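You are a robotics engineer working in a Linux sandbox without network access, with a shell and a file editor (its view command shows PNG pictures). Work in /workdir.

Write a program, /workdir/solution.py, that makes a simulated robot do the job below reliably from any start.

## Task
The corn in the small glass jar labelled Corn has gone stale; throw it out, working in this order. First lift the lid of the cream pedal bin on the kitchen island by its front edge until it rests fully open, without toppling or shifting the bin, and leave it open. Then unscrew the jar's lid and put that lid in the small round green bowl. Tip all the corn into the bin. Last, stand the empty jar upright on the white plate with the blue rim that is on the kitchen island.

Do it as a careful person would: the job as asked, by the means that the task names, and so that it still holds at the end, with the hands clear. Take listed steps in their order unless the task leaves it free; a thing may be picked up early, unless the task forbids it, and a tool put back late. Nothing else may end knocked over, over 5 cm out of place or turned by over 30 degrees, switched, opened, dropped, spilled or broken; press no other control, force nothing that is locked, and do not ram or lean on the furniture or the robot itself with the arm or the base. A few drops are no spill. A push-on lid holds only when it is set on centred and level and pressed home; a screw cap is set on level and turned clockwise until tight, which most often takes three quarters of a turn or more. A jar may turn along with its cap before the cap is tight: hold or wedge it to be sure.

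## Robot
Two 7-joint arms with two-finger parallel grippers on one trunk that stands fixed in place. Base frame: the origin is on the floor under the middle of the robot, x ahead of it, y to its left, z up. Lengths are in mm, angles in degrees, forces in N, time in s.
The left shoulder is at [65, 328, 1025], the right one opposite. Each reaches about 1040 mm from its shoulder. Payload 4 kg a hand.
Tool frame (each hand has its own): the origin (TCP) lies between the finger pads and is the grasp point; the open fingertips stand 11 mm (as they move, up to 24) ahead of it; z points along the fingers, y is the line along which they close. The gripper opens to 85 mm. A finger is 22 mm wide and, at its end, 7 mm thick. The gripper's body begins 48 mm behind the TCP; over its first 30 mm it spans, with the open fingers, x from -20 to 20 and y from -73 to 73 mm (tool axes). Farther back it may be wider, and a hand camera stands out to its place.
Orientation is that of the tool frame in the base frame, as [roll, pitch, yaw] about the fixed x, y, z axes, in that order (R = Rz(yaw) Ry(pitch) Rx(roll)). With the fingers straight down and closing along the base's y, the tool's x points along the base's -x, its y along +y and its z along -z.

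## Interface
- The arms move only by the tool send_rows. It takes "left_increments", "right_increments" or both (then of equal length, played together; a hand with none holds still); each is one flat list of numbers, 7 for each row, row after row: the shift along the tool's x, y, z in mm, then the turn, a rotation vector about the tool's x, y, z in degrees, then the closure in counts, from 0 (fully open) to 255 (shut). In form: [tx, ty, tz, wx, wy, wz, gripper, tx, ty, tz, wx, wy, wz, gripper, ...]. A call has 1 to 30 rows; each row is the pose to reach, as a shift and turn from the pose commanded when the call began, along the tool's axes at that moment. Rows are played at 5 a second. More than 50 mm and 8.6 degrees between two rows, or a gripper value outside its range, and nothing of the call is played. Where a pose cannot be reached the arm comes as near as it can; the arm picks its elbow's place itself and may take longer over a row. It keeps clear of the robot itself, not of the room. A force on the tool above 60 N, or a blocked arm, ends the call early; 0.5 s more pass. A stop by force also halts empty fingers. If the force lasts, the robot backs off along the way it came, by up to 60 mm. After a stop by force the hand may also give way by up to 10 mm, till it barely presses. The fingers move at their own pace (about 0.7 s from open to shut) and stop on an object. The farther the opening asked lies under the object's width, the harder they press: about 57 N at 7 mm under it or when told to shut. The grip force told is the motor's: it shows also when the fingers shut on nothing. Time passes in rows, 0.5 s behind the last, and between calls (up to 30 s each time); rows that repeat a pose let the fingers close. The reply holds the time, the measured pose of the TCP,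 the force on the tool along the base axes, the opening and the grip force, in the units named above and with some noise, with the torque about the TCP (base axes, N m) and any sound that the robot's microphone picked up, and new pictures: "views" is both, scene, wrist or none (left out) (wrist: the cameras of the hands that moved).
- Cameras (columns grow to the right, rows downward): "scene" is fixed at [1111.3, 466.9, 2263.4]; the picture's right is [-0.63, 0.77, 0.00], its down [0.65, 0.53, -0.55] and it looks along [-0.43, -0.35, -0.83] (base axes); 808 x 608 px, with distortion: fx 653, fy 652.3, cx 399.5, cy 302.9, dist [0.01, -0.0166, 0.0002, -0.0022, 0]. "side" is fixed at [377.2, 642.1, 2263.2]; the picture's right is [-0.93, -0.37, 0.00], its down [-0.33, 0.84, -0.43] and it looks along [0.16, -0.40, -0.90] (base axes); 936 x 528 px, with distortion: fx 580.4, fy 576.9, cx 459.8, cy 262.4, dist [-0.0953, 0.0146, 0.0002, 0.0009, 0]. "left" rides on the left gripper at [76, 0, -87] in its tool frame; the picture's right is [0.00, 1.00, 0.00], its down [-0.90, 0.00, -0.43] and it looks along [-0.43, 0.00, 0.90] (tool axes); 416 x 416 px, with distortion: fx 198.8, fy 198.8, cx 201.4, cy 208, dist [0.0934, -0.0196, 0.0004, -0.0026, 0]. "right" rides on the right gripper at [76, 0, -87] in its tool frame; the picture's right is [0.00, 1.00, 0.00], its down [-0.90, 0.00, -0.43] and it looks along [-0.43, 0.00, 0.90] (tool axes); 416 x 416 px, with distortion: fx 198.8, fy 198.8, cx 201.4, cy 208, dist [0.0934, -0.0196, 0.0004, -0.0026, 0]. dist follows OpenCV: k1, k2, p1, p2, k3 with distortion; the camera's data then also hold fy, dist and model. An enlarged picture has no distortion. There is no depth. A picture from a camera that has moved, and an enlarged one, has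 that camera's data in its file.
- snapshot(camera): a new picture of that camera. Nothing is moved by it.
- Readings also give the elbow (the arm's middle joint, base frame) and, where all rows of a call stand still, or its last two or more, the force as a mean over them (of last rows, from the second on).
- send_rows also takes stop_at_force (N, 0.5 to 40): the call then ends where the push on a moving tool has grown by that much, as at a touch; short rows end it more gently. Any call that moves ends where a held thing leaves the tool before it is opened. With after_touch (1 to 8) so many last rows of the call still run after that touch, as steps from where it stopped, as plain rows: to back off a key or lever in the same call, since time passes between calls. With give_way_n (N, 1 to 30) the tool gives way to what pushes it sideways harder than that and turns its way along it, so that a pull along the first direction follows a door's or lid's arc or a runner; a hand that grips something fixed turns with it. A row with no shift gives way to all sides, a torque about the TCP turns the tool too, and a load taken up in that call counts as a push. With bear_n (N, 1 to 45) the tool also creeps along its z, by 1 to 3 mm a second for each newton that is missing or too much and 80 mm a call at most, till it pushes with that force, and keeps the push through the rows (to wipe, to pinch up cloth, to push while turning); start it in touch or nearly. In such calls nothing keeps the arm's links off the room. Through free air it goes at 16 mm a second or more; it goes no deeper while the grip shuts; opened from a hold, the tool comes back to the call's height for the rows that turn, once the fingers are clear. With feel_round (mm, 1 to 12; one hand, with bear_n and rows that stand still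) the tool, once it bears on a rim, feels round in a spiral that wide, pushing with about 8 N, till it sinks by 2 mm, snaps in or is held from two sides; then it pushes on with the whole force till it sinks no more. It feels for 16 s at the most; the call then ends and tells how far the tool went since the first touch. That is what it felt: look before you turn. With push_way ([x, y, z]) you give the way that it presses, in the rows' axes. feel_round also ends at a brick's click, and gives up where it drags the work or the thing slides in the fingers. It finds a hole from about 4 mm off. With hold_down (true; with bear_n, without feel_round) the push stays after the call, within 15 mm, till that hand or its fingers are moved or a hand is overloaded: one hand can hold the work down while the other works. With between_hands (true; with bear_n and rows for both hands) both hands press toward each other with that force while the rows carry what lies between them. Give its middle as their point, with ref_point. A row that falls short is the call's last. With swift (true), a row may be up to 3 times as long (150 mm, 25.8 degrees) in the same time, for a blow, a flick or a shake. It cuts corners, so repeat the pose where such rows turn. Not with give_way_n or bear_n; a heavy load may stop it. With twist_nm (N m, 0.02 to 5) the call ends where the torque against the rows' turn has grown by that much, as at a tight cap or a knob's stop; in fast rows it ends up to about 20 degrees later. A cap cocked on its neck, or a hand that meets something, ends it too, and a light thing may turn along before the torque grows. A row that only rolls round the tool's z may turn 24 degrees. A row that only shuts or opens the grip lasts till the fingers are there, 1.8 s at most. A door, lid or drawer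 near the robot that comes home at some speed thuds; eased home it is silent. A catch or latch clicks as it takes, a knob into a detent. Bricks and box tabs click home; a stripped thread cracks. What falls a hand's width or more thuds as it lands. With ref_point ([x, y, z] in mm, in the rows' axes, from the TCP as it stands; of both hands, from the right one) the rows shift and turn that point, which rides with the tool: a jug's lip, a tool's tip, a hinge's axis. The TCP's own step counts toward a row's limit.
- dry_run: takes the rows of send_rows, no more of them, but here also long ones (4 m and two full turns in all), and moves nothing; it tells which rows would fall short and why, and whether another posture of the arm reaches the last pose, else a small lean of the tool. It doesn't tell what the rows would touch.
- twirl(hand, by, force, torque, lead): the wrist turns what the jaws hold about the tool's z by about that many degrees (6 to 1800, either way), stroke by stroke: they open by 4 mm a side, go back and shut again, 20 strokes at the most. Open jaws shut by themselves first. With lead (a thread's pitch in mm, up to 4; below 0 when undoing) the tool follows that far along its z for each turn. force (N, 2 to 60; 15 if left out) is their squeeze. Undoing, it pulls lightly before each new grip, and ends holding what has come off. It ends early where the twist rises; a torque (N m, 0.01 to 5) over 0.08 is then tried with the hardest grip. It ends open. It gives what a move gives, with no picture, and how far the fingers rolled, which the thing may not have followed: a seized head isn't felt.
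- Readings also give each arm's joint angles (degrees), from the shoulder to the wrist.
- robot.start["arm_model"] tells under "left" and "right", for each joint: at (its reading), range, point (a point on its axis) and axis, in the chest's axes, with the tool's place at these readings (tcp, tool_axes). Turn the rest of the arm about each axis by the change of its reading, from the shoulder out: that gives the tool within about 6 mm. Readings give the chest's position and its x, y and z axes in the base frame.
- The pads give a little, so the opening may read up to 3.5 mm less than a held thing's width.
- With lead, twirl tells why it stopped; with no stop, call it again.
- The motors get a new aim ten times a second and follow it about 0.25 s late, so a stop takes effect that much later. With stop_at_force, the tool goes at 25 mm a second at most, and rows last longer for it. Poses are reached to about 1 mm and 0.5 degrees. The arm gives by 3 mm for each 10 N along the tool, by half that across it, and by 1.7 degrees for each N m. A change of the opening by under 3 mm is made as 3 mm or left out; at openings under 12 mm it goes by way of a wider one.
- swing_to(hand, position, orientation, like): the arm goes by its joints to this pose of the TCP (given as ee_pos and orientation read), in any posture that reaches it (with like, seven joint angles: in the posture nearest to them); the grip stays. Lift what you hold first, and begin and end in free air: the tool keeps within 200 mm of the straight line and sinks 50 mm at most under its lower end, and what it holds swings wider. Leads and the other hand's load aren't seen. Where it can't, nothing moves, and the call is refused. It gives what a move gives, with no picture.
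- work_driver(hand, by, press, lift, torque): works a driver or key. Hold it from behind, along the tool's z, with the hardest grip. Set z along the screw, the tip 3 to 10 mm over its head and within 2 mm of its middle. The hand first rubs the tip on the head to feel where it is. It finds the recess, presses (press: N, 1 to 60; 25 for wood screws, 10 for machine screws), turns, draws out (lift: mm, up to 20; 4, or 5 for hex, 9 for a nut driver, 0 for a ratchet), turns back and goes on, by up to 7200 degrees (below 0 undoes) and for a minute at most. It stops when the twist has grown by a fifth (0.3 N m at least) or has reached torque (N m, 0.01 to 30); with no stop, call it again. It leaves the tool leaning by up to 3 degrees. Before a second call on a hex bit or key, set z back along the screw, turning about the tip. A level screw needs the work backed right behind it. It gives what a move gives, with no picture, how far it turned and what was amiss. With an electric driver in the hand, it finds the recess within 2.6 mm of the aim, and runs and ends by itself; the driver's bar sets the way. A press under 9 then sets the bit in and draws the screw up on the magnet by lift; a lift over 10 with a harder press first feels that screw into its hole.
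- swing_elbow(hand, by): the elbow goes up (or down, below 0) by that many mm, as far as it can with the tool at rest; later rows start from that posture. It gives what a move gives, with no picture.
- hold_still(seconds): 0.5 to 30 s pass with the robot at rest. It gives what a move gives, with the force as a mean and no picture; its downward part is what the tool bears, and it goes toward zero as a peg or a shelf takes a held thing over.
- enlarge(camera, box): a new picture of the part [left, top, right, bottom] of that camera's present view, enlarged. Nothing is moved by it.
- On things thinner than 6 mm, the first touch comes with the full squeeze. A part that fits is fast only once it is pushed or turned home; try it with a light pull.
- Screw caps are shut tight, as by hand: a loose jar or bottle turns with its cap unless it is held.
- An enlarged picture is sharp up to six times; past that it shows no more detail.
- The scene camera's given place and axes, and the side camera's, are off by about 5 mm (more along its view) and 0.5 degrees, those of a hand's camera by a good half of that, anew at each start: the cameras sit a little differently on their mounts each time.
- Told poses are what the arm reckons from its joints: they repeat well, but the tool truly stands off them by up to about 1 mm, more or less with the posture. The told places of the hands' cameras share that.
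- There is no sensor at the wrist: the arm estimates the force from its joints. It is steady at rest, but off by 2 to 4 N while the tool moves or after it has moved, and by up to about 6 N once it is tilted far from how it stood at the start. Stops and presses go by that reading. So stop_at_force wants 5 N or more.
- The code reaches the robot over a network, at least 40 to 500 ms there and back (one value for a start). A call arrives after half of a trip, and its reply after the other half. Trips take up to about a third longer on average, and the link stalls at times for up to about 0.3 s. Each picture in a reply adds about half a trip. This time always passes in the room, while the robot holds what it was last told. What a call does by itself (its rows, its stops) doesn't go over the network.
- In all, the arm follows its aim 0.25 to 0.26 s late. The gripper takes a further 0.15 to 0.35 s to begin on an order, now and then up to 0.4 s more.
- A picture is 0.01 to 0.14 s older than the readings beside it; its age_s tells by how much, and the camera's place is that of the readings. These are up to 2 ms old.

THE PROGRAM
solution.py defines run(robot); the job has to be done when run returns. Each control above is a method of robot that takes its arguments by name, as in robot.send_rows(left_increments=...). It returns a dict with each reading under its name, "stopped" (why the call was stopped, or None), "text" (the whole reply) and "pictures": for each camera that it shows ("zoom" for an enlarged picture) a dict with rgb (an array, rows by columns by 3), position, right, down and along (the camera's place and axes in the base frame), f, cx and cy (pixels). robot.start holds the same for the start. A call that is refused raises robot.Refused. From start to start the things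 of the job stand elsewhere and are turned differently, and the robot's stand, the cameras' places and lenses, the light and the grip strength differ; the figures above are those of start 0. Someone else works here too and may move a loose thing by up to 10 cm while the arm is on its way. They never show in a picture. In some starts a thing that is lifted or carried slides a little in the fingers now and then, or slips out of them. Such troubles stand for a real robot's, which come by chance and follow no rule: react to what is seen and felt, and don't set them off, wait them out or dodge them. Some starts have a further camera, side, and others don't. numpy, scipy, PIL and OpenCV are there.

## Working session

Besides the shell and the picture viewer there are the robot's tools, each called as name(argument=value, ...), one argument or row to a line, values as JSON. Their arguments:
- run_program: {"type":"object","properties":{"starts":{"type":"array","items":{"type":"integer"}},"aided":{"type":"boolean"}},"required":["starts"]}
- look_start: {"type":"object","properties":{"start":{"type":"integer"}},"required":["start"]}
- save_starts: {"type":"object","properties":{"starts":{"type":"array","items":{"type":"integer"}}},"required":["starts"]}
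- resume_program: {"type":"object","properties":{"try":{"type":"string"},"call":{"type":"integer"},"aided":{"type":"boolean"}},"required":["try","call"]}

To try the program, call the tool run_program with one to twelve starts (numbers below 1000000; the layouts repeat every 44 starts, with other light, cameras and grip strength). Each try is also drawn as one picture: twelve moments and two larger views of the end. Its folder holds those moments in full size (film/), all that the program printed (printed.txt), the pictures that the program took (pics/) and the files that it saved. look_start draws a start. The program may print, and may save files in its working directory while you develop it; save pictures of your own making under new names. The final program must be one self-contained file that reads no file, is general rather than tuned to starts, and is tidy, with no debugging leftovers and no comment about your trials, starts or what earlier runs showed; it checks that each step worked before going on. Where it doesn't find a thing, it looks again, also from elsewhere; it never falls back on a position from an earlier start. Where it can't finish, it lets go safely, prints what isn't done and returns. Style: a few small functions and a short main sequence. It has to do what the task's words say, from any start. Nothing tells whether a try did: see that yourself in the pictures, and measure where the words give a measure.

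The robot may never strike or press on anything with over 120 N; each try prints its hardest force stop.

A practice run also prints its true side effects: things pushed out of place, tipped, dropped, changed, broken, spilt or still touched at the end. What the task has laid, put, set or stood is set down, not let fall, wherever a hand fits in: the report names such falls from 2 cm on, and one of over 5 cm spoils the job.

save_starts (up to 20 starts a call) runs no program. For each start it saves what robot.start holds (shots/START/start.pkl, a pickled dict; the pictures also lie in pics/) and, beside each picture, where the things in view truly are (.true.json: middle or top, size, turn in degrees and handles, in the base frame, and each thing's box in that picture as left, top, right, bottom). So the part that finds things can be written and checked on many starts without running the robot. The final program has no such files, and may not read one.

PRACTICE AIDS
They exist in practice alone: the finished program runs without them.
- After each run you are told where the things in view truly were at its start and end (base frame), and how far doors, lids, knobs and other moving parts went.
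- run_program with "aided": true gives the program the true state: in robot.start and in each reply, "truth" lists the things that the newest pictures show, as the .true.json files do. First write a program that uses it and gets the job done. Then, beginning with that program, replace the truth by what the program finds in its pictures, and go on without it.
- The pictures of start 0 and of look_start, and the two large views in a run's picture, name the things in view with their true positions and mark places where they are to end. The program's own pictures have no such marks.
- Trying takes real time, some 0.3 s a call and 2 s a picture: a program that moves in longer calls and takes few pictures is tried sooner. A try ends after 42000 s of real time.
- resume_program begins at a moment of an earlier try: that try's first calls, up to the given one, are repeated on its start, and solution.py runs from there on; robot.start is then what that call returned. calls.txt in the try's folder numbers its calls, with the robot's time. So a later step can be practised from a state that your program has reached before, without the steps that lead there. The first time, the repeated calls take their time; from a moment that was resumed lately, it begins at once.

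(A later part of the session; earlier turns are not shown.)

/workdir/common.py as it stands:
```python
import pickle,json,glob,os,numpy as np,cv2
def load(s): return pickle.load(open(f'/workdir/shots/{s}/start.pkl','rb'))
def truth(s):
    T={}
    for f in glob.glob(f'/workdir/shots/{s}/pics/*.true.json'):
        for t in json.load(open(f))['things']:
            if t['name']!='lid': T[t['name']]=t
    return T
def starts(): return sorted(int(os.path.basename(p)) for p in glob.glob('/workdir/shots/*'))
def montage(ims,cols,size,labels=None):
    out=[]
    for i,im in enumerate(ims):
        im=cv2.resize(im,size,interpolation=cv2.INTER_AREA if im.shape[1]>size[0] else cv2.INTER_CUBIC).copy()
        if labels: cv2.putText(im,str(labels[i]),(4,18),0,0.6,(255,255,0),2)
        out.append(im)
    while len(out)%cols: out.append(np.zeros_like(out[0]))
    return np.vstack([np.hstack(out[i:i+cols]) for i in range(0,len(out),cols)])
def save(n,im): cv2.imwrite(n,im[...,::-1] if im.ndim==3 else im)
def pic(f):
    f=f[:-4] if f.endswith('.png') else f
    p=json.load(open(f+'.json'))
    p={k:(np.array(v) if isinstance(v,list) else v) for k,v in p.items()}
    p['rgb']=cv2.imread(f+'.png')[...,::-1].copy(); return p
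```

```bash
cd /workdir && sed -n 325,345p main.py; ls runs/016_start33 runs/016_start33/film; cat runs/016_start33/printed.txt; cat runs/016_start33/dev.txt | cut -c1-220
```

```text
        self.check_hold(reply['stopped'])
        if reply['stopped'] and not may_stop:
            raise Stuck(f"the {self.side} arm was stopped: {reply['stopped']}")
        return bool(reply['stopped'])

    def play(self, poses, **options):
        place, axes = self.pose()
        rows = [[*axes.T @ (goal - place), *Rotation.from_matrix(axes.T @ goal_axes).as_rotvec(True), self.closure]
                for goal, goal_axes in poses]
        return self.call('send_rows', **{f'{self.side}_increments': np.ravel(rows).tolist()}, **options)

    def move(self, *goals, step=35., feel=None):
        """Goes straight through the poses. With feel it goes slowly and stops at that force: True if it did."""
        (place, axes), poses = self.pose(), []
        for goal, goal_axes in goals:
            spin = Rotation.from_matrix(axes.T @ goal_axes).as_rotvec()
            count = int(max(norm(goal - place) / step, np.degrees(norm(spin)) / 7.5)) + 1
            poses += [(place + (goal - place) * t, axes @ Rotation.from_rotvec(spin * t).as_matrix())
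                      for t in np.arange(1, count + 1) / count]
            place, axes = goal, goal_axes
        options = {'stop_at_force': feel, 'may_stop': True} if feel else {}
runs/016_start33:
calls.txt
dev.txt
film
film.png
log.json
pics
printed.txt
solution.py

runs/016_start33/film:
00_0s.png
01_3s.png
02_21s.png
03_35s.png
04_56s.png
05_76s.png
06_88s.png
07_117s.png
08_133s.png
09_149s.png
10_183s.png
11_196s.png
     SEE find_fingers cam [ 298  336 1216] -> [ 375.4  334.1 1126.6] err  score [1.69] 0.03s
     SEE find_fingers cam [ 298 -336 1216] -> [ 375.6 -337.2 1125.2] err  score [1.64] 0.03s
     SEE find_shut_bin cam [1138  622 2134] -> [738.4 211.2 940.   38.7] err [ 3.4 -0.8  0.  -6.3] score [1.89] 0.27s
2 open_bin/move 2.9 l [373.7, 337.0, 1249.9] op 85.1 q [114, -24, 73, 67, 26, 118, 150] 
     SEE find_plate cam [1138  622 2134] -> [970.6 -87.9 940. ] err [5.6 2.1 0. ] score [2.37] 0.25s
4 open_bin/move 5.0 r [373.7, -335.7, 1129.7] op 85.1 q [117, -42, 60, 93, 38, 107, 128] 
5 open_bin/close_in/move 8.5 l [503.6, 91.8, 1262.2] op 85.1 q [89, 13, 28, 112, 93, 75, 56] 
     SEE find_shut_bin cam [ 417   71 1184] -> [736.5 214.  940.   47.4] err [1.5 2.  0.  2.4] score [1.82] 0.06s
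7 open_bin/close_in/move 10.4 l [515.4, 82.1, 1263.3] op 85.1 q [87, 14, 28, 110, 93, 73, 56] 
     SEE find_shut_bin cam [ 429   61 1185] -> [736.2 214.  940.   46.9] err [1.2 2.  0.  1.9] score [1.72] 0.05s
9 open_bin/close_in/move 14.0 l [563.1, 93.9, 1263.5] op 85.1 q [81, 16, 30, 108, 97, 65, 55] 
     SEE find_shut_bin cam [ 476   74 1185] -> [736.5 214.  940.   46.7] err [1.5 2.  0.  1.7] score [1.85] 0.07s
11 open_bin/open 16.7 l [563.3, 93.9, 1262.7] op 0.0 q [81, 16, 30, 109, 97, 65, 55] 
12 open_bin/move 17.8 l [562.5, 94.3, 1263.7] op 0.0 q [81, 16, 30, 108, 97, 66, 55] 
13 open_bin/move 21.1 l [620.6, 111.2, 1262.9] op 0.0 q [73, 19, 32, 104, 100, 57, 54] 
14 open_bin/move 27.9 l [812.6, 305.7, 1539.7] op 0.0 q [38, 33, 45, 59, 110, 32, 54] 
15 open_bin/shift/move 30.0 l [691.8, 248.9, 1473.4] op 0.0 q [59, 21, 45, 90, 123, 55, 46] 
16 open_bin/open 31.9 l [691.9, 248.6, 1473.5] op 85.1 q [59, 21, 45, 90, 123, 55, 46] 
17 open_bin/move 34.6 l [504.0, 338.8, 1439.1] op 85.1 q [81, -25, 28, 86, 71, 74, 125] 
     SEE bin_lid_angle cam [ 396  319 1396] -> 93.8 err 94.0 score [] 0.05s
19 unscrew/take_jar/seek/views/move 38.0 l [398.0, 543.2, 1230.4] op 85.1 q [87, -42, 52, 77, 50, 107, 156] 
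     SEE find_bowl cam [ 296  527 1287] -> [578.4 366.5 940. ] err [-4.6  1.5  0. ] score [1.8] 0.14s
21 unscrew/take_jar/swing 49.2 r [328.7, 136.8, 1071.9] op 85.1 q [19, 36, -30, 142, 30, -76, 12] 
22 unscrew/take_jar/seek/views/move 50.3 l [400.4, 544.0, 1230.2] op 85.1 q [87, -42, 52, 77, 50, 107, 156] 
     SEE find_corn_jar cam [ 298  528 1287] -> [720.2 607.  940. ] err [-4.8  2.   0. ] score [0.89] 0.20s
24 unscrew/take_jar/seek/views/move 52.7 l [470.3, 593.9, 1228.9] op 85.1 q [100, -44, 65, 63, 57, 107, 166] 
     SEE find_corn_jar cam [ 368  578 1287] -> [718.  605.5 940. ] err [-7.   0.5  0. ] score [1.09] 0.22s
26 unscrew/take_jar/hand_over/close_in/move 56.5 l [656.6, 582.4, 1160.6] op 85.1 q [118, -49, 82, 68, 74, 84, 143] 
     SEE find_corn_jar cam [ 551  539 1191] -> [724.  605.3 940. ] err [-1.   0.3  0. ] score [1.23] 0.06s
28 unscrew/take_jar/hand_over/close_in/move 58.4 l [661.5, 578.2, 1158.0] op 85.1 q [119, -50, 82, 69, 74, 83, 142] 
     SEE find_corn_jar cam [ 555  536 1188] -> [724.  604.8 940. ] err [-1.  -0.2  0. ] score [1.3] 0.06s
30 unscrew/take_jar/hand_over/close_in/move 60.9 l [692.7, 591.8, 1108.8] op 85.1 q [121, -54, 86, 70, 78, 78, 141] 
     SEE find_corn_jar cam [ 586  549 1138] -> [723.8 605.8 940. ] err [-1.2  0.8  0. ] score [1.01] 0.06s
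32 unscrew/take_jar/hand_over/close_in/move 65.0 l [723.6, 606.0, 1059.1] op 85.1 q [124, -59, 90, 68, 82, 74, 141] 
     SEE find_corn_jar cam [ 617  564 1089] -> [724.8 607.3 940. ] err [-0.2  2.3  0. ] score [0.83] 0.05s
34 unscrew/take_jar/hand_over/grasp/open 68.7 l [723.6, 606.0, 1059.3] op 63.6 q [124, -59, 90, 68, 82, 74, 141] 
35 unscrew/take_jar/hand_over/shift/move 71.1 l [724.6, 607.0, 1193.5] op 63.6 q [134, -52, 88, 42, 78, 88, 157] 
36 unscrew/take_jar/hand_over/move 76.2 l [380.1, 328.7, 1129.5] op 63.6 q [92, -49, 32, 118, 50, 81, 134] 
     SEE find_held_jar cam [ 270  361 1159] -> [ 383.8  329.2 1009.2] err [ 2.8  1.2 -1.8] score [1.32] 0.03s
38 unscrew/take_jar/hand_over/move 78.7 r [365.5, 262.6, 1071.5] op 85.1 q [30, 42, -32, 120, 22, -62, 11] 
39 unscrew/take_jar/hand_over/move 82.4 r [383.3, 328.3, 1070.5] op 85.1 q [35, 46, -31, 108, 20, -54, 11] 
40 unscrew/take_jar/hand_over/grasp/open 84.6 r [381.8, 328.5, 1070.9] op 73.6 q [35, 46, -31, 108, 19, -54, 12] 
41 unscrew/take_jar/hand_over/open 86.4 l [380.7, 328.7, 1129.8] op 85.1 q [92, -49, 32, 118, 50, 81, 134] 
42 unscrew/take_jar/hand_over/shift/move 87.7 l [380.3, 328.3, 1180.2] op 85.1 q [92, -46, 30, 109, 47, 87, 138] 
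43 unscrew/move 89.7 l [384.8, 329.2, 1177.3] op 85.1 q [116, -33, 67, 82, 32, 110, 149] 
     SEE find_held_jar cam [ 309  345 1267] -> [ 383.4  327.8 1010.8] err [ 0.4 -0.2  0.8] score [1.67] 0.04s
     SEE find_held_jar cam [ 362  240 1148] -> [ 384.1  327.4 1012.6] err [ 1.1 -0.6  2.6] score [1.82] 0.03s
46 unscrew/move 93.7 l [383.1, 327.9, 1134.5] op 85.1 q [114, -36, 67, 90, 33, 103, 146] 
47 unscrew 106.7 l [382.6, 327.4, 1142.8] op 64.0 q [64, 0, 64, 89, 0, 91, -119] it has come off its thread and is still held fingers rolled: -310.0 strokes: 2 stopped: it has come off its thread and is still held
48 unscrew/grasp/open 107.8 l [382.6, 327.4, 1142.8] op 64.0 q [64, 0, 64, 89, 0, 91, -119] 
49 unscrew/shift/move 110.5 l [382.4, 327.6, 1188.5] op 64.0 q [62, 1, 64, 80, -1, 100, -118] 
50 lid_to_bowl/clear_jar_away/move 116.9 r [618.8, 120.6, 1420.8] op 72.9 q [42, 13, 5, 80, 26, -3, -27] 
51 lid_to_bowl/move 118.6 l [382.4, 327.4, 1188.3] op 64.0 q [62, 1, 64, 80, -1, 100, -118] 
52 lid_to_bowl/close_in/move 121.5 l [577.7, 366.4, 1140.4] op 64.0 q [20, 35, 57, 50, -30, 106, -98] 
     SEE find_bowl cam [ 541  435 1229] -> [581.9 366.2 940. ] err [-1.1  1.2  0. ] score [1.18] 0.05s
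54 lid_to_bowl/close_in/move 125.2 l [582.4, 367.4, 1025.2] op 64.0 q [25, 38, 58, 70, -31, 87, -92] 
     SEE find_bowl cam [ 546  436 1114] -> [583.4 367.4 940. ] err [0.4 2.4 0. ] score [0.8] 0.06s
56 lid_to_bowl/close_in/move 128.4 l [583.2, 366.7, 984.4] op 64.0 q [25, 40, 56, 76, -33, 81, -91] 
     SEE find_bowl cam [ 547  435 1074] -> [583.8 367.4 940. ] err [0.8 2.4 0. ] score [1.17] 0.06s
58 lid_to_bowl/lower/shift/move 131.6 l [583.2, 367.0, 965.1] op 64.0 q [25, 41, 56, 78, -33, 78, -90] stopped in row 7 (left hand): the force on the tool changed 
59 lid_to_bowl/open 133.3 l [583.2, 367.0, 965.5] op 73.6 q [26, 41, 56, 78, -33, 78, -90] 
60 lid_to_bowl/rise_to/shift/move 135.1 l [583.8, 366.9, 1090.0] op 74.0 q [22, 36, 56, 60, -30, 97, -96] 
61 lid_to_bowl/open 136.6 l [583.7, 367.1, 1089.2] op 85.1 q [22, 36, 56, 60, -30, 97, -96] 
62 lid_to_bowl/seek/views/move 137.8 l [583.6, 367.4, 1090.3] op 85.1 q [22, 36, 56, 59, -30, 98, -95] 
     SEE find_loose_lid cam [ 547  436 1179] -> [578.5 366.7 940. ] err  score [1.37] 0.15s
64 lid_to_bowl/seek/views/move 139.7 l [583.7, 367.3, 1090.3] op 85.1 q [22, 36, 56, 59, -30, 98, -95] 
     SEE find_bowl cam [ 548  436 1179] -> [582.8 366.8 940. ] err [-0.2  1.8  0. ] score [1.68] 0.05s
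66 lid_to_bowl/rise_to/shift/move 141.8 l [583.5, 367.3, 1149.3] op 85.1 q [17, 36, 55, 46, -31, 108, -98] 
67 lid_to_bowl/move 144.3 l [330.0, 449.3, 1150.3] op 85.1 q [45, -9, 59, 91, 8, 93, -105] 
68 pour/seek/views/move 145.4 r [619.5, 119.8, 1421.3] op 72.9 q [42, 13, 5, 80, 26, -3, -27] 
     SEE find_open_bin cam [ 550   61 1499] -> [739.1 209.9 940.   46.7] err [ 4.1 -2.1  0.   1.7] score [1.62] 0.02s
70 pour/move 148.2 r [732.3, 202.2, 1385.2] op 72.9 q [36, 34, -5, 54, 28, 2, -25] 
71 pour/seek/views/move 149.4 r [732.4, 203.0, 1384.8] op 72.9 q [37, 34, -2, 54, 28, 2, -26] 
     SEE find_open_bin cam [ 662  144 1463] -> [738.  205.  940.   46.7] err [ 3.  -7.   0.   1.7] score [1.66] 0.03s
73 pour/move 155.0 r [766.9, 153.4, 1385.2] op 72.9 q [17, 38, -36, 53, 74, 8, 49] 
74 pour/move 159.8 r [731.3, 197.6, 1384.4] op 72.9 q [24, 36, -32, 55, 92, 11, 107] 
75 pour/move 165.8 r [730.8, 197.7, 1385.7] op 72.9 q [37, 33, -2, 55, 30, 2, -29] 
     SEE find_open_jar cam [ 661  140 1464] -> [ 721.8  189.8 1319.7] err [-0.2 -1.2  2.7] score [1.53] 0.05s
     SEE shows_corn cam [ 661  140 1463] -> 0.0 err  score [] 0.01s
78 stand_on_plate/move 170.7 r [854.4, -118.7, 1383.3] op 72.9 q [18, 28, 5, 64, 26, -3, -29] 
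     SEE find_open_jar cam [ 767 -144 1462] -> [ 842.8 -122.4 1318.4] err [-0.2 -1.4  2.4] score [1.56] 0.04s
80 stand_on_plate/close_in/move 174.4 r [788.0, -136.2, 1075.0] op 72.9 q [34, 44, 29, 108, 3, -59, -21] 
     SEE find_plate cam [ 701 -162 1153] -> [964.9 -87.6 940. ] err [-0.1  2.4  0. ] score [2.07] 0.05s
82 stand_on_plate/close_in/move 177.2 r [880.1, -109.3, 1049.0] op 72.9 q [31, 54, 28, 87, 2, -48, -24] 
     SEE find_plate cam [ 793 -135 1128] -> [964.4 -87.4 940. ] err [-0.6  2.6  0. ] score [1.08] 0.04s
84 stand_on_plate/close_in/move 183.0 r [976.2, -83.9, 1044.6] op 72.9 q [26, 65, 27, 61, 2, -33, -26] 
     SEE find_plate cam [ 889 -109 1123] -> [961.9 -92.1 940. ] err [-3.1 -2.1  0. ] score [0.95] 0.04s
86 stand_on_plate/lower/shift/move 187.0 r [976.6, -84.1, 1011.9] op 72.9 q [26, 68, 27, 60, 0, -35, -25] stopped in row 12 (right hand): the force on the tool change
87 stand_on_plate/back_off/open 188.5 r [976.3, -83.7, 1012.3] op 85.1 q [26, 68, 27, 60, 0, -35, -25] 
88 stand_on_plate/back_off/move 192.3 r [832.1, -123.3, 1111.9] op 85.1 q [33, 43, 28, 97, 5, -47, -23] 
89 stand_on_plate/seek/views/move 193.4 r [832.1, -123.5, 1111.9] op 85.1 q [33, 43, 28, 97, 5, -48, -22] 
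     SEE find_open_jar cam [ 745 -149 1190] -> [968.7 -86.  944. ] err [3.7 1.  0. ] score [1.61] 0.05s
91 stand_on_plate/seek/views/move 195.3 r [832.1, -123.5, 1111.9] op 85.1 q [33, 43, 28, 97, 5, -48, -22] 
     SEE find_plate cam [ 745 -149 1190] -> [963.6 -88.1 940. ] err [-1.4  1.9  0. ] score [1.92] 0.05s
```

View /workdir/runs/016_start33/film.png

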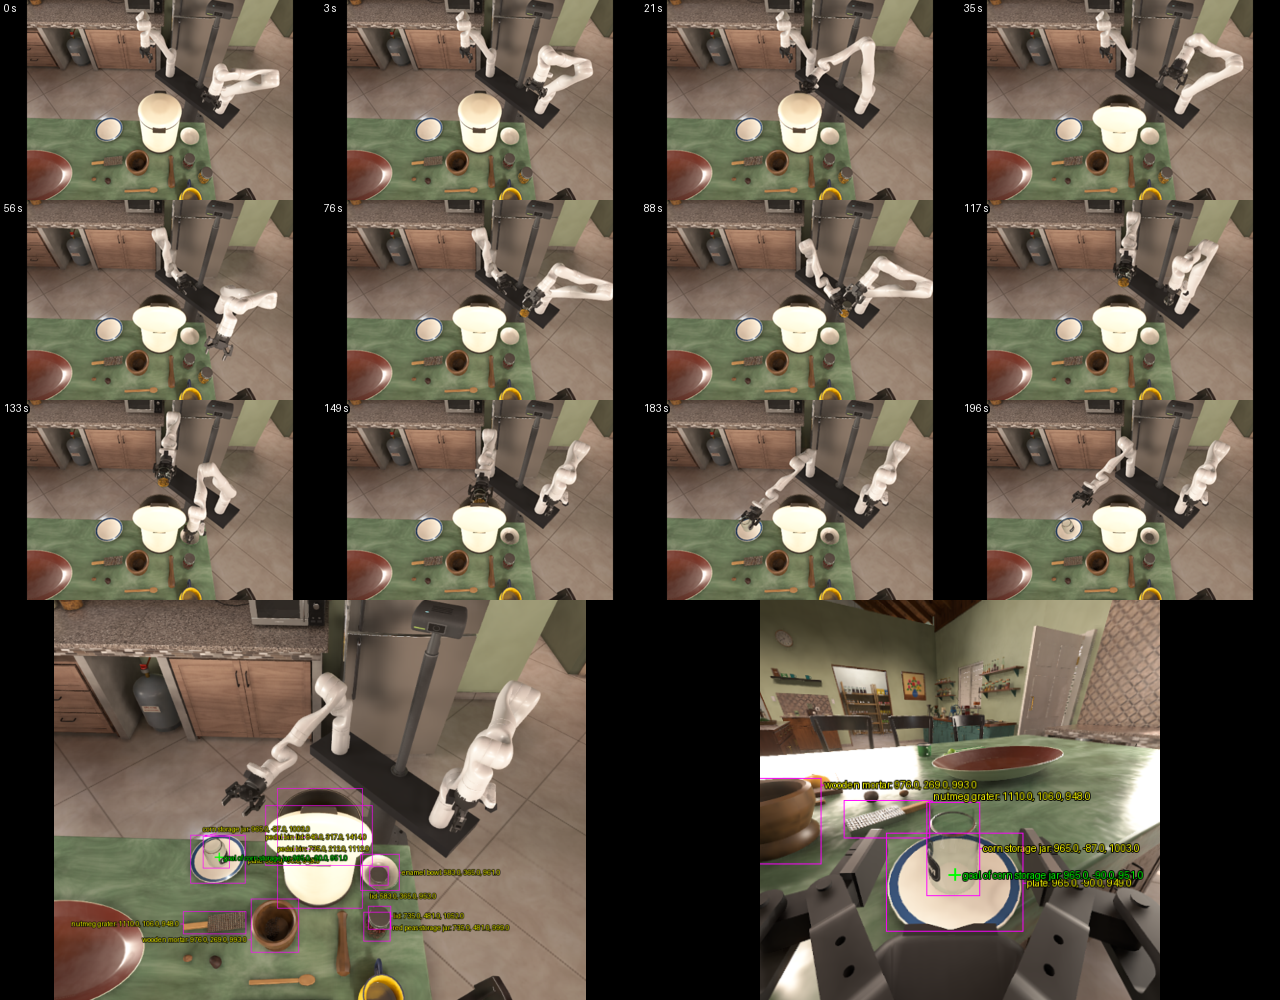

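run_program(
  starts=[3,10,26,22,31,6,32,41],
  aided=true,
)

```text
start 3: the program ran to its end; ended at 166 s after 86 calls; force stops 0; side effects: none; picture: runs/017_start3/film.png
truly, at the start (base frame, mm): pedal bin lid middle [699.0, 247.0, 1303.0], turned to -0.0 degrees (shut 0.0, open 94.0); corn storage jar middle [698.0, 653.0, 999.0], turned -44.0 degrees; enamel bowl middle [443.0, 394.0, 961.0], turned 133.0 degrees; pedal bin middle [700.0, 247.0, 1112.0], turned -45.0 degrees; plate middle [897.0, 11.0, 949.0], turned -142.0 degrees; pedal middle [594.0, 141.0, 979.0], turned to -0.0 degrees (shut 0.0, open 6.0); lid middle [700.0, 516.0, 1052.0], turned -55.0 degrees; red peas storage jar middle [700.0, 516.0, 999.0], turned -55.0 degrees
truly, at the end (base frame, mm): pedal bin lid middle [805.0, 352.0, 1414.0], turned to 94.0 degrees (shut 0.0, open 94.0); corn storage jar middle [898.0, 15.0, 1003.0], turned -143.0 degrees; enamel bowl middle [443.0, 394.0, 961.0], turned 133.0 degrees; pedal bin middle [700.0, 247.0, 1112.0], turned -45.0 degrees; plate middle [897.0, 11.0, 949.0], turned -142.0 degrees; lid middle [443.0, 394.0, 953.0], turned -137.0 degrees; pedal middle [594.0, 141.0, 979.0], turned to -0.0 degrees (shut 0.0, open 6.0); lid middle [700.0, 516.0, 1052.0], turned -55.0 degrees; nutmeg grater middle [1075.0, 141.0, 948.0], turned 143.0 degrees; wooden mortar middle [940.0, 304.0, 993.0], turned 135.0 degrees; red peas storage jar middle [700.0, 516.0, 999.0], turned -55.0 degrees
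truly, parts that move: pedal bin lid turns from 0 (shut) to 94 (open) degrees: -0 at the start, -0 to 94 on the way, 94 at the end; pedal turns from 0 (shut) to 6 (open) degrees: -0 at the start, -0 to -0 on the way, -0 at the end

start 10: the program ran to its end; ended at 32 s after 21 calls; force stops 0; side effects: none; picture: runs/017_start10/film.png
truly, at the start (base frame, mm): pedal bin lid middle [664.0, 282.0, 1303.0], turned to -0.0 degrees (shut 0.0, open 94.0); corn storage jar middle [654.0, 675.0, 999.0], turned -55.0 degrees; enamel bowl middle [459.0, 467.0, 961.0], turned 52.0 degrees; pedal bin middle [665.0, 283.0, 1112.0], turned -45.0 degrees; plate middle [937.0, -36.0, 949.0], turned -118.0 degrees; pedal middle [559.0, 177.0, 979.0], turned to -0.0 degrees (shut 0.0, open 6.0); lid middle [665.0, 552.0, 1052.0], turned -55.0 degrees; red peas storage jar middle [665.0, 552.0, 999.0], turned -55.0 degrees; lid middle [654.0, 675.0, 1052.0], turned -55.0 degrees
truly, at the end (base frame, mm): pedal bin lid middle [769.0, 387.0, 1414.0], turned to 94.0 degrees (shut 0.0, open 94.0); corn storage jar middle [654.0, 675.0, 999.0], turned -55.0 degrees; enamel bowl middle [459.0, 467.0, 961.0], turned 52.0 degrees; pedal bin middle [665.0, 283.0, 1112.0], turned -45.0 degrees; plate middle [937.0, -36.0, 949.0], turned -118.0 degrees; lid middle [654.0, 675.0, 1052.0], turned -55.0 degrees; lid middle [665.0, 552.0, 1052.0], turned -55.0 degrees; red peas storage jar middle [665.0, 552.0, 999.0], turned -55.0 degrees
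truly, parts that move: pedal bin lid turns from 0 (shut) to 94 (open) degrees: -0 at the start, -0 to 94 on the way, 94 at the end; pedal turns from 0 (shut) to 6 (open) degrees: -0 at the start, -0 to -0 on the way, -0 at the end
Not done: unscrewing the jar, putting its lid in the bowl, tipping the corn into the bin, standing the jar on the plate (it found no way there; nothing moved).

start 26: the program ran to its end; ended at 201 s after 88 calls; force stops 0; side effects: none; picture: runs/017_start26/film.png
truly, at the start (base frame, mm): pedal bin lid middle [664.0, -1.0, 1303.0], turned to -0.0 degrees (shut 0.0, open 94.0); corn storage jar middle [654.0, 392.0, 999.0], turned -55.0 degrees; enamel bowl middle [499.0, 161.0, 961.0], turned -50.0 degrees; pedal bin middle [665.0, 0.0, 1112.0], turned -45.0 degrees; plate middle [961.0, -323.0, 949.0], turned -74.0 degrees; lid middle [654.0, 392.0, 1052.0], turned -55.0 degrees; lid middle [665.0, 269.0, 1052.0], turned -55.0 degrees; red peas storage jar middle [665.0, 269.0, 999.0], turned -55.0 degrees; pedal middle [559.0, -106.0, 979.0], turned to -0.0 degrees (shut 0.0, open 6.0)
truly, at the end (base frame, mm): pedal bin lid middle [769.0, 105.0, 1414.0], turned to 94.0 degrees (shut 0.0, open 94.0); corn storage jar middle [964.0, -321.0, 1003.0], turned -155.0 degrees; enamel bowl middle [498.0, 160.0, 961.0], turned -49.0 degrees; pedal bin middle [665.0, 0.0, 1112.0], turned -45.0 degrees; plate middle [961.0, -323.0, 949.0], turned -74.0 degrees; nutmeg grater middle [1039.0, -106.0, 948.0], turned 143.0 degrees; pedal middle [559.0, -106.0, 979.0], turned to -0.0 degrees (shut 0.0, open 6.0); lid middle [499.0, 161.0, 953.0], turned -126.0 degrees; lid middle [665.0, 269.0, 1052.0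], turned -55.0 degrees; wooden mortar middle [905.0, 57.0, 993.0], turned 135.0 degrees; red peas storage jar middle [665.0, 269.0, 999.0], turned -55.0 degrees
truly, parts that move: pedal bin lid turns from 0 (shut) to 94 (open) degrees: -0 at the start, -0 to 94 on the way, 94 at the end; pedal turns from 0 (shut) to 6 (open) degrees: -0 at the start, -0 to -0 on the way, -0 at the end

start 22: the program ran to its end; ended at 161 s after 88 calls; force stops 0; side effects: none; picture: runs/017_start22/film.png
truly, at the start (base frame, mm): pedal bin lid middle [664.0, -71.0, 1303.0], turned to -0.0 degrees (shut 0.0, open 94.0); corn storage jar middle [663.0, 338.0, 999.0], turned -138.0 degrees; enamel bowl middle [493.0, 101.0, 961.0], turned 67.0 degrees; pedal bin middle [665.0, -71.0, 1112.0], turned -45.0 degrees; plate middle [908.0, -362.0, 949.0], turned -61.0 degrees; pedal middle [559.0, -177.0, 979.0], turned to -0.0 degrees (shut 0.0, open 6.0); lid middle [663.0, 338.0, 1052.0], turned -138.0 degrees; lid middle [665.0, 198.0, 1052.0], turned -55.0 degrees; red peas storage jar middle [665.0, 198.0, 999.0], turned -55.0 degrees
truly, at the end (base frame, mm): pedal bin lid middle [769.0, 34.0, 1414.0], turned to 94.0 degrees (shut 0.0, open 94.0); corn storage jar middle [910.0, -364.0, 1003.0], turned 132.0 degrees; enamel bowl middle [493.0, 101.0, 961.0], turned 68.0 degrees; pedal bin middle [665.0, -71.0, 1112.0], turned -45.0 degrees; plate middle [908.0, -362.0, 949.0], turned -61.0 degrees; pedal middle [559.0, -177.0, 979.0], turned to -0.0 degrees (shut 0.0, open 6.0); nutmeg grater middle [1039.0, -177.0, 948.0], turned 143.0 degrees; wooden mortar middle [905.0, -14.0, 993.0], turned 135.0 degrees; lid middle [665.0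, 198.0, 1052.0], turned -55.0 degrees; lid middle [493.0, 101.0, 953.0], turned 155.0 degrees; red peas storage jar middle [665.0, 198.0, 999.0], turned -55.0 degrees
truly, parts that move: pedal bin lid turns from 0 (shut) to 94 (open) degrees: -0 at the start, -0 to 94 on the way, 94 at the end; pedal turns from 0 (shut) to 6 (open) degrees: -0 at the start, -0 to -0 on the way, -0 at the end

start 31: the program ran to its end; ended at 152 s after 86 calls; force stops 0; side effects: none; picture: runs/017_start31/film.png
truly, at the start (base frame, mm): pedal bin lid middle [632.0, 231.0, 1303.0], turned to -0.0 degrees (shut 0.0, open 94.0); corn storage jar middle [654.0, 605.0, 999.0], turned -55.0 degrees; enamel bowl middle [427.0, 371.0, 961.0], turned 153.0 degrees; pedal bin middle [633.0, 231.0, 1112.0], turned -47.0 degrees; plate middle [867.0, -55.0, 949.0], turned -32.0 degrees; pedal middle [523.0, 129.0, 979.0], turned to -0.0 degrees (shut 0.0, open 6.0); lid middle [665.0, 481.0, 1052.0], turned -55.0 degrees; red peas storage jar middle [665.0, 481.0, 999.0], turned -55.0 degrees; lid middle [654.0, 605.0, 1052.0], turned -55.0 degrees
truly, at the end (base frame, mm): pedal bin lid middle [741.0, 332.0, 1414.0], turned to 94.0 degrees (shut 0.0, open 94.0); corn storage jar middle [861.0, -59.0, 1003.0], turned -147.0 degrees; enamel bowl middle [428.0, 371.0, 961.0], turned 153.0 degrees; pedal bin middle [633.0, 231.0, 1112.0], turned -47.0 degrees; plate middle [867.0, -55.0, 949.0], turned -32.0 degrees; lid middle [428.0, 372.0, 953.0], turned -144.0 degrees; pedal middle [523.0, 129.0, 979.0], turned to -0.0 degrees (shut 0.0, open 6.0); lid middle [665.0, 481.0, 1052.0], turned -55.0 degrees; red peas storage jar middle [665.0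, 481.0, 999.0], turned -55.0 degrees; nutmeg grater middle [1039.0, 106.0, 948.0], turned 143.0 degrees; wooden mortar middle [905.0, 269.0, 993.0], turned 135.0 degrees
truly, parts that move: pedal bin lid turns from 0 (shut) to 94 (open) degrees: -0 at the start, -0 to 94 on the way, 94 at the end; pedal turns from 0 (shut) to 6 (open) degrees: -0 at the start, -0 to -0 on the way, -0 at the end

start 6: the program ran to its end; ended at 150 s after 86 calls; force stops 0; side effects: none; picture: runs/017_start6/film.png
truly, at the start (base frame, mm): pedal bin lid middle [664.0, 282.0, 1303.0], turned to -0.0 degrees (shut 0.0, open 94.0); corn storage jar middle [654.0, 675.0, 999.0], turned -55.0 degrees; enamel bowl middle [515.0, 443.0, 961.0], turned 142.0 degrees; pedal bin middle [665.0, 283.0, 1112.0], turned -45.0 degrees; plate middle [923.0, -39.0, 949.0], turned 70.0 degrees; pedal middle [559.0, 177.0, 979.0], turned to -0.0 degrees (shut 0.0, open 6.0); lid middle [665.0, 552.0, 1052.0], turned -55.0 degrees; red peas storage jar middle [665.0, 552.0, 999.0], turned -55.0 degrees; lid middle [654.0, 675.0, 1052.0], turned -55.0 degrees
truly, at the end (base frame, mm): pedal bin lid middle [769.0, 387.0, 1414.0], turned to 94.0 degrees (shut 0.0, open 94.0); corn storage jar middle [918.0, -36.0, 1003.0], turned -146.0 degrees; enamel bowl middle [514.0, 442.0, 961.0], turned 142.0 degrees; pedal bin middle [665.0, 283.0, 1112.0], turned -45.0 degrees; plate middle [923.0, -39.0, 949.0], turned 70.0 degrees; lid middle [515.0, 441.0, 953.0], turned -150.0 degrees; lid middle [665.0, 552.0, 1052.0], turned -55.0 degrees; pedal middle [559.0, 177.0, 979.0], turned to -0.0 degrees (shut 0.0, open 6.0); red peas storage jar middle [665.0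, 552.0, 999.0], turned -55.0 degrees; nutmeg grater middle [1039.0, 177.0, 948.0], turned 143.0 degrees
truly, parts that move: pedal bin lid turns from 0 (shut) to 94 (open) degrees: -0 at the start, -0 to 94 on the way, 94 at the end; pedal turns from 0 (shut) to 6 (open) degrees: -0 at the start, -0 to -0 on the way, -0 at the end; left island drawer slides from 0 (shut) to 343 (open) mm: 0 at the start, 0 to 0 on the way, 0 at the end

start 32: the program ran to its end; ended at 169 s after 90 calls; force stops 0; side effects: none; picture: runs/017_start32/film.png
truly, at the start (base frame, mm): pedal bin lid middle [629.0, 247.0, 1303.0], turned to -0.0 degrees (shut 0.0, open 94.0); corn storage jar middle [619.0, 640.0, 999.0], turned -55.0 degrees; enamel bowl middle [385.0, 384.0, 961.0], turned -152.0 degrees; pedal bin middle [629.0, 247.0, 1112.0], turned -45.0 degrees; plate middle [861.0, -23.0, 949.0], turned -63.0 degrees; pedal middle [523.0, 141.0, 979.0], turned to -0.0 degrees (shut 0.0, open 6.0); lid middle [629.0, 516.0, 1052.0], turned -55.0 degrees; red peas storage jar middle [629.0, 516.0, 999.0], turned -55.0 degrees; lid middle [619.0, 640.0, 1052.0], turned -55.0 degrees; pestle middle [740.0, 476.0, 961.0], turned -135.0 degrees
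truly, at the end (base frame, mm): pedal bin lid middle [734.0, 352.0, 1414.0], turned to 94.0 degrees (shut 0.0, open 94.0); corn storage jar middle [869.0, -21.0, 1003.0], turned -145.0 degrees; enamel bowl middle [385.0, 383.0, 961.0], turned -152.0 degrees; pedal bin middle [629.0, 248.0, 1112.0], turned -45.0 degrees; plate middle [861.0, -23.0, 949.0], turned -63.0 degrees; lid middle [385.0, 384.0, 953.0], turned -161.0 degrees; lid middle [629.0, 516.0, 1052.0], turned -55.0 degrees; pedal middle [523.0, 141.0, 979.0], turned to -0.0 degrees (shut 0.0, open 6.0); red peas storage jar middle [629.0, 516.0, 999.0], turned -55.0 degrees; nutmeg grater middle [1004.0, 141.0, 948.0], turned 143.0 degrees; wooden mortar middle [870.0, 304.0, 993.0], turned 135.0 degrees
truly, parts that move: pedal bin lid turns from 0 (shut) to 94 (open) degrees: -0 at the start, -0 to 94 on the way, 94 at the end; pedal turns from 0 (shut) to 6 (open) degrees: -0 at the start, -0 to -0 on the way, -0 at the end; left island drawer slides from 0 (shut) to 343 (open) mm: 0 at the start, 0 to 0 on the way, 0 at the end

start 41: the program ran to its end; ended at 187 s after 100 calls; force stops 0; side effects: none; picture: runs/017_start41/film.png
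truly, at the start (base frame, mm): pedal bin lid middle [664.0, 211.0, 1303.0], turned to -0.0 degrees (shut 0.0, open 94.0); corn storage jar middle [654.0, 605.0, 999.0], turned -55.0 degrees; enamel bowl middle [530.0, 431.0, 961.0], turned -138.0 degrees; pedal bin middle [665.0, 212.0, 1112.0], turned -45.0 degrees; plate middle [928.0, -81.0, 949.0], turned 172.0 degrees; pedal middle [559.0, 106.0, 979.0], turned to -0.0 degrees (shut 0.0, open 6.0); lid middle [665.0, 481.0, 1052.0], turned -55.0 degrees; red peas storage jar middle [665.0, 481.0, 999.0], turned -55.0 degrees; lid middle [654.0, 605.0, 1052.0], turned -55.0 degrees
truly, at the end (base frame, mm): pedal bin lid middle [769.0, 317.0, 1414.0], turned to 94.0 degrees (shut 0.0, open 94.0); corn storage jar middle [921.0, -79.0, 1003.0], turned -149.0 degrees; enamel bowl middle [528.0, 430.0, 961.0], turned -138.0 degrees; pedal bin middle [665.0, 212.0, 1112.0], turned -45.0 degrees; plate middle [928.0, -81.0, 949.0], turned 172.0 degrees; lid middle [528.0, 430.0, 953.0], turned -138.0 degrees; pedal middle [559.0, 106.0, 979.0], turned to -0.0 degrees (shut 0.0, open 6.0); lid middle [665.0, 481.0, 1052.0], turned -55.0 degrees; red peas storage jar middle [665.0, 481.0, 999.0], turned -55.0 degrees; nutmeg grater middle [1039.0, 106.0, 948.0], turned 143.0 degrees; wooden mortar middle [905.0, 269.0, 993.0], turned 135.0 degrees
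truly, parts that move: pedal bin lid turns from 0 (shut) to 94 (open) degrees: -0 at the start, -0 to 94 on the way, 94 at the end; pedal turns from 0 (shut) to 6 (open) degrees: -0 at the start, -0 to -0 on the way, -0 at the end
```

```bash
cd /workdir && python3 summ2.py runs/017_*; tail -5 runs/017_start10/dev.txt | cut -c1-200; grep -h swing runs/01[567]_*/dev.txt | cut -c1-200; tail -3 runs/017_start10/calls.txt
```

```text
017_start41 29 unscrew/take_jar/hand_over/shift/move 57.8 l [655.1, 603.9, 1156.9] op 12.8  stopped in row 6 (left hand): the held thing left the tool;
bin_lid_angle              n=8 |e|  min  ['93.5', '94.0', '94.2', '94.5', '94.8']
find_bowl lid_ z1050       n=3 |e| [1 0 0] min (1.17, '26') 
find_bowl lid_ z1100       n=11 |e| [1 2 0] min (0.78, '41') 
find_bowl lid_ z1200       n=7 |e| [1 2 0] min (1.52, '22') 
find_bowl lid_ z1250       n=7 |e| [2 3 0] min (1.21, '31') 
find_bowl unsc z1300       n=10 |e| [204 105   0] min (0.7, '32') 
find_corn_jar unsc z1100   n=8 |e| [2 2 0] min (0.76, '3') 
find_corn_jar unsc z1150   n=8 |e| [1 3 0] min (1.14, '3') 
find_corn_jar unsc z1200   n=9 |e| [2 3 0] min (1.24, '22') 
find_corn_jar unsc z1300   n=7 |e| [6 4 0] min (1.1, '31') 
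find_fingers               n=16 |e|  min (1.34, '32') 
find_held_jar unsc z1150   n=11 |e| [2 1 2] min (1.37, '3') 
find_held_jar unsc z1200   n=3 |e| [3 1 0] min (1.43, '22') 
find_held_jar unsc z1250   n=7 |e| [2 3 3] min (1.34, '32') 
find_loose_lid lid_ z1200  n=7 |e|  min (1.4, '22') 
find_open_bin pour z1450   n=7 |e| [ 5 19  0  1] min (1.12, '41') 
find_open_bin pour z1500   n=7 |e| [3 4 0 1] min (1.11, '41') 
find_open_jar pour z1450   n=7 |e| [3 3 3] min (1.38, '32') 
find_open_jar stan z1200   n=7 |e| [4 3 0] min (1.28, '26') 
find_open_jar stan z1450   n=7 |e| [3 2 2] min (1.53, '32') 
find_plate open fixed      n=8 |e| [18 12  0] min (2.17, '6') 
find_plate stan z1100      n=10 |e| [7 2 0] min (0.57, '22') 
find_plate stan z1150      n=11 |e| [7 5 0] min (0.88, '3') 
find_plate stan z1200      n=7 |e| [8 4 0] min (2.01, '3') 
find_shut_bin  fixed       n=8 |e| [16 13  0 21] min (1.37, '41') 
find_shut_bin open z1200   n=19 |e| [1 3 0 2] min (1.47, '26') 
shows_corn                 n=7 |e|  min  ['0.0']
16 open_bin/open 26.3 l [628.5, 305.4, 1473.3] op 85.2 q [54, 10, 33, 101, 127, 66, 52] 
17 open_bin/move 28.6 l [435.3, 411.9, 1439.0] op 85.2 q [70, -36, 18, 90, 67, 78, 133] 
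     SEE bin_lid_angle cam [ 328  393 1400] -> 94.2 err 94.0 score [] 0.05s
19 unscrew/take_jar/seek/views/move 31.3 l [399.2, 613.7, 1230.8] op 85.2 q [87, -45, 56, 70, 54, 109, 167] 
     SEE find_bowl cam [ 301  597 1289] -> [457.2 466.2 940. ] err [-1.8 -0.8  0. ] score [1.79] 0.15s
16 hand_over/swing 39.9 r [328.6, 136.3, 1072.3] op 85.2 q [19, 35, -30, 142, 31, -76, 11] 
18 hand_over/swing 45.6 r [328.4, 136.4, 1072.0] op 85.1 q [18, 36, -30, 142, 31, -75, 12] 
18 hand_over/swing 49.4 r [328.0, 137.0, 1072.0] op 85.2 q [19, 36, -30, 142, 30, -76, 11] 
18 hand_over/swing 43.2 r [328.9, 136.5, 1072.1] op 85.1 q [19, 36, -31, 142, 30, -75, 12] 
18 hand_over/swing 44.8 r [328.0, 136.8, 1071.4] op 85.1 q [20, 36, -29, 142, 30, -76, 11] 
16 hand_over/swing 41.6 r [327.9, 136.7, 1071.9] op 85.2 q [19, 36, -30, 142, 31, -76, 11] 
21 unscrew/take_jar/swing 50.3 r [327.9, 137.2, 1072.2] op 85.1 q [20, 35, -30, 142, 30, -76, 11] 
21 unscrew/take_jar/swing 49.2 r [328.7, 136.8, 1071.9] op 85.1 q [19, 36, -30, 142, 30, -76, 12] 
21 unscrew/take_jar/swing 44.7 r [328.4, 136.3, 1072.1] op 85.1 q [19, 36, -30, 142, 31, -76, 11] 
21 unscrew/take_jar/swing 44.0 r [328.0, 136.8, 1072.3] op 85.2 q [19, 36, -30, 142, 30, -76, 12] 
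21 unscrew/take_jar/swing 54.2 r [328.2, 136.5, 1071.6] op 85.2 q [19, 36, -30, 142, 30, -76, 11] 
19 unscrew/take_jar/swing 43.6 r [328.7, 136.9, 1071.6] op 85.1 q [19, 36, -30, 142, 30, -76, 11] 
19 unscrew/take_jar/swing 39.6 r [328.2, 136.7, 1071.6] op 85.1 q [19, 36, -30, 142, 31, -76, 11] 
23 unscrew/take_jar/swing 48.2 r [327.9, 136.2, 1071.6] op 85.1 q [19, 36, -30, 142, 31, -76, 11] 
19 unscrew/take_jar/swing 43.8 r [328.4, 136.6, 1072.3] op 85.2 q [19, 35, -30, 142, 30, -76, 11] 
19 unscrew/take_jar/swing 39.6 r [328.5, 137.1, 1071.9] op 85.0 q [19, 36, -30, 142, 30, -76, 12] 
18 28.8 s snapshot
19 31.3 s send_rows
20 31.4 s snapshot
```

```bash
cd /workdir && cat kin.py; sed -n 1,60p k3.py; grep -n "open_bin/move.* r " runs/017_*/dev.txt | cut -c1-160
```

```text
import numpy as np
from scipy.spatial.transform import Rotation as Rot
from scipy.optimize import least_squares
from common import load
from lib_motion import *
M=load(0)['arm_model']; CH=np.array([0,0,1024.9])
def fk(h,q):
    m=M[h]; R=np.eye(3); t=np.zeros(3); pts=[]
    for a,p,q0,qi in zip(m['axis'],m['point'],m['at'],q):
        p=np.array(p); pts.append(R@p+t+CH)
        Ri=turn(a,qi-q0); t=t+R@(p-Ri@p); R=R@Ri
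    return R@np.array(m['tcp'])+t+CH, R@np.array(m['tool_axes']).T, np.array(pts)
def ik(h,p,R,q0,w=0.02,elbow=None):
    lo,hi=np.array(M[h]['range']).T
    def f(q):
        a,b,pts=fk(h,q)
        e=np.r_[a-p,Rot.from_matrix(b@R.T).as_rotvec()*300,w*(q-q0)]
        if elbow is not None: e=np.r_[e,0.02*(pts[3]-elbow)]
        return e
    r=least_squares(f,np.clip(q0,lo+.1,hi-.1),bounds=(lo,hi))
    return r.x,np.linalg.norm(r.fun[:6])
if __name__=='__main__':
    np.set_printoptions(precision=0,suppress=True)
    for h in ('left','right'):
        print(fk(h,M[h]['at'])[0])
        y=335 if h=='left' else -335
        for name,p,R in [('fwd cam up',[550,y,1200],tool(0,0)),('fwd cam down',[550,y,1200],tool(0,0,180)),('down cam out',[400,y,1200],tool(0,90))]:
            best=[]
            for q7 in(-120,0,120):
                q0=np.array(M[h]['at']);q0[6]=q7
                q,e=ik(h,np.array(p,float),R,q0); print(h,name,q,round(e,1),fk(h,q)[2][3])
from kin import *
np.set_printoptions(precision=0,suppress=True,linewidth=200)
print(M['left']['range']); 
p,R,pts=fk('left',M['left']['at']); print([ (R.T@(x-p)).round() for x in pts[4:]], pts[:2])
def reach(h,f,q0,ds):
    q=np.array(q0,float); last=None
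    for d in ds:
        p,R=f(d); q,e=ik(h,p,R,q,w=.005)
        if e>1.5: return last,q
        last=d
    return last,q
S=SH=np.array([65,328,0.])
for az in(-30,0,20):
  for z in(965,1025,1140,1200):
    print(az,z,[reach('left',lambda d:(S+d*heading(az)+z*UP,turn(heading(az-90),lean)@tool(120,90)),[40,13,63,81,-11,93,-98],range(400,900,10))[0] for lean in(0,10,20,30)])
print('jar')
for az in(0,25):
  for gap,up in((120,0),(0,0),(0,135)):
    print(az,gap,up,[reach('left',lambda d:(S+d*heading(az)+(1059+up)*UP-gap*tool(az,pitch,180)[:,2],tool(az,pitch,180)),[108,-42,84,84,59,80,139],range(500,1000,10))[0] for pitch in(65,55,45)])
print('plate')
S=np.array([65,-328,0.])
for z,gap in((1385,120),(1076,200),(1050,0),(1000,0)):
    print(z,gap,reach('right',lambda d:(S+(d-gap)*heading(12)+z*UP,tool(12,0)),[22,57,11,74,1,-41,-11],range(750,1200,10)))
runs/017_start10/dev.txt:6:4 open_bin/move 3.6 r [373.4, -335.3, 1129.5] op 85.2 q [117, -42, 60, 93, 37, 107, 128] 
runs/017_start22/dev.txt:6:4 open_bin/move 3.6 r [373.3, -335.5, 1129.4] op 85.2 q [117, -42, 60, 93, 37, 107, 128] 
runs/017_start26/dev.txt:6:4 open_bin/move 5.2 r [373.2, -334.6, 1129.4] op 85.2 q [117, -42, 60, 93, 37, 107, 128] 
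runs/017_start3/dev.txt:6:4 open_bin/move 4.1 r [373.7, -335.7, 1129.2] op 85.1 q [117, -42, 60, 93, 37, 107, 128] 
runs/017_start31/dev.txt:6:4 open_bin/move 3.3 r [373.4, -334.7, 1129.5] op 85.1 q [117, -42, 60, 93, 37, 107, 128] 
runs/017_start32/dev.txt:6:4 open_bin/move 4.0 r [373.4, -335.8, 1129.5] op 85.1 q [117, -42, 60, 93, 37, 107, 128] 
runs/017_start41/dev.txt:6:4 open_bin/move 4.2 r [373.4, -335.8, 1129.5] op 85.2 q [117, -42, 60, 93, 37, 107, 128] 
runs/017_start6/dev.txt:6:4 open_bin/move 3.3 r [373.4, -335.6, 1129.4] op 85.0 q [117, -42, 60, 93, 37, 107, 128] 
```

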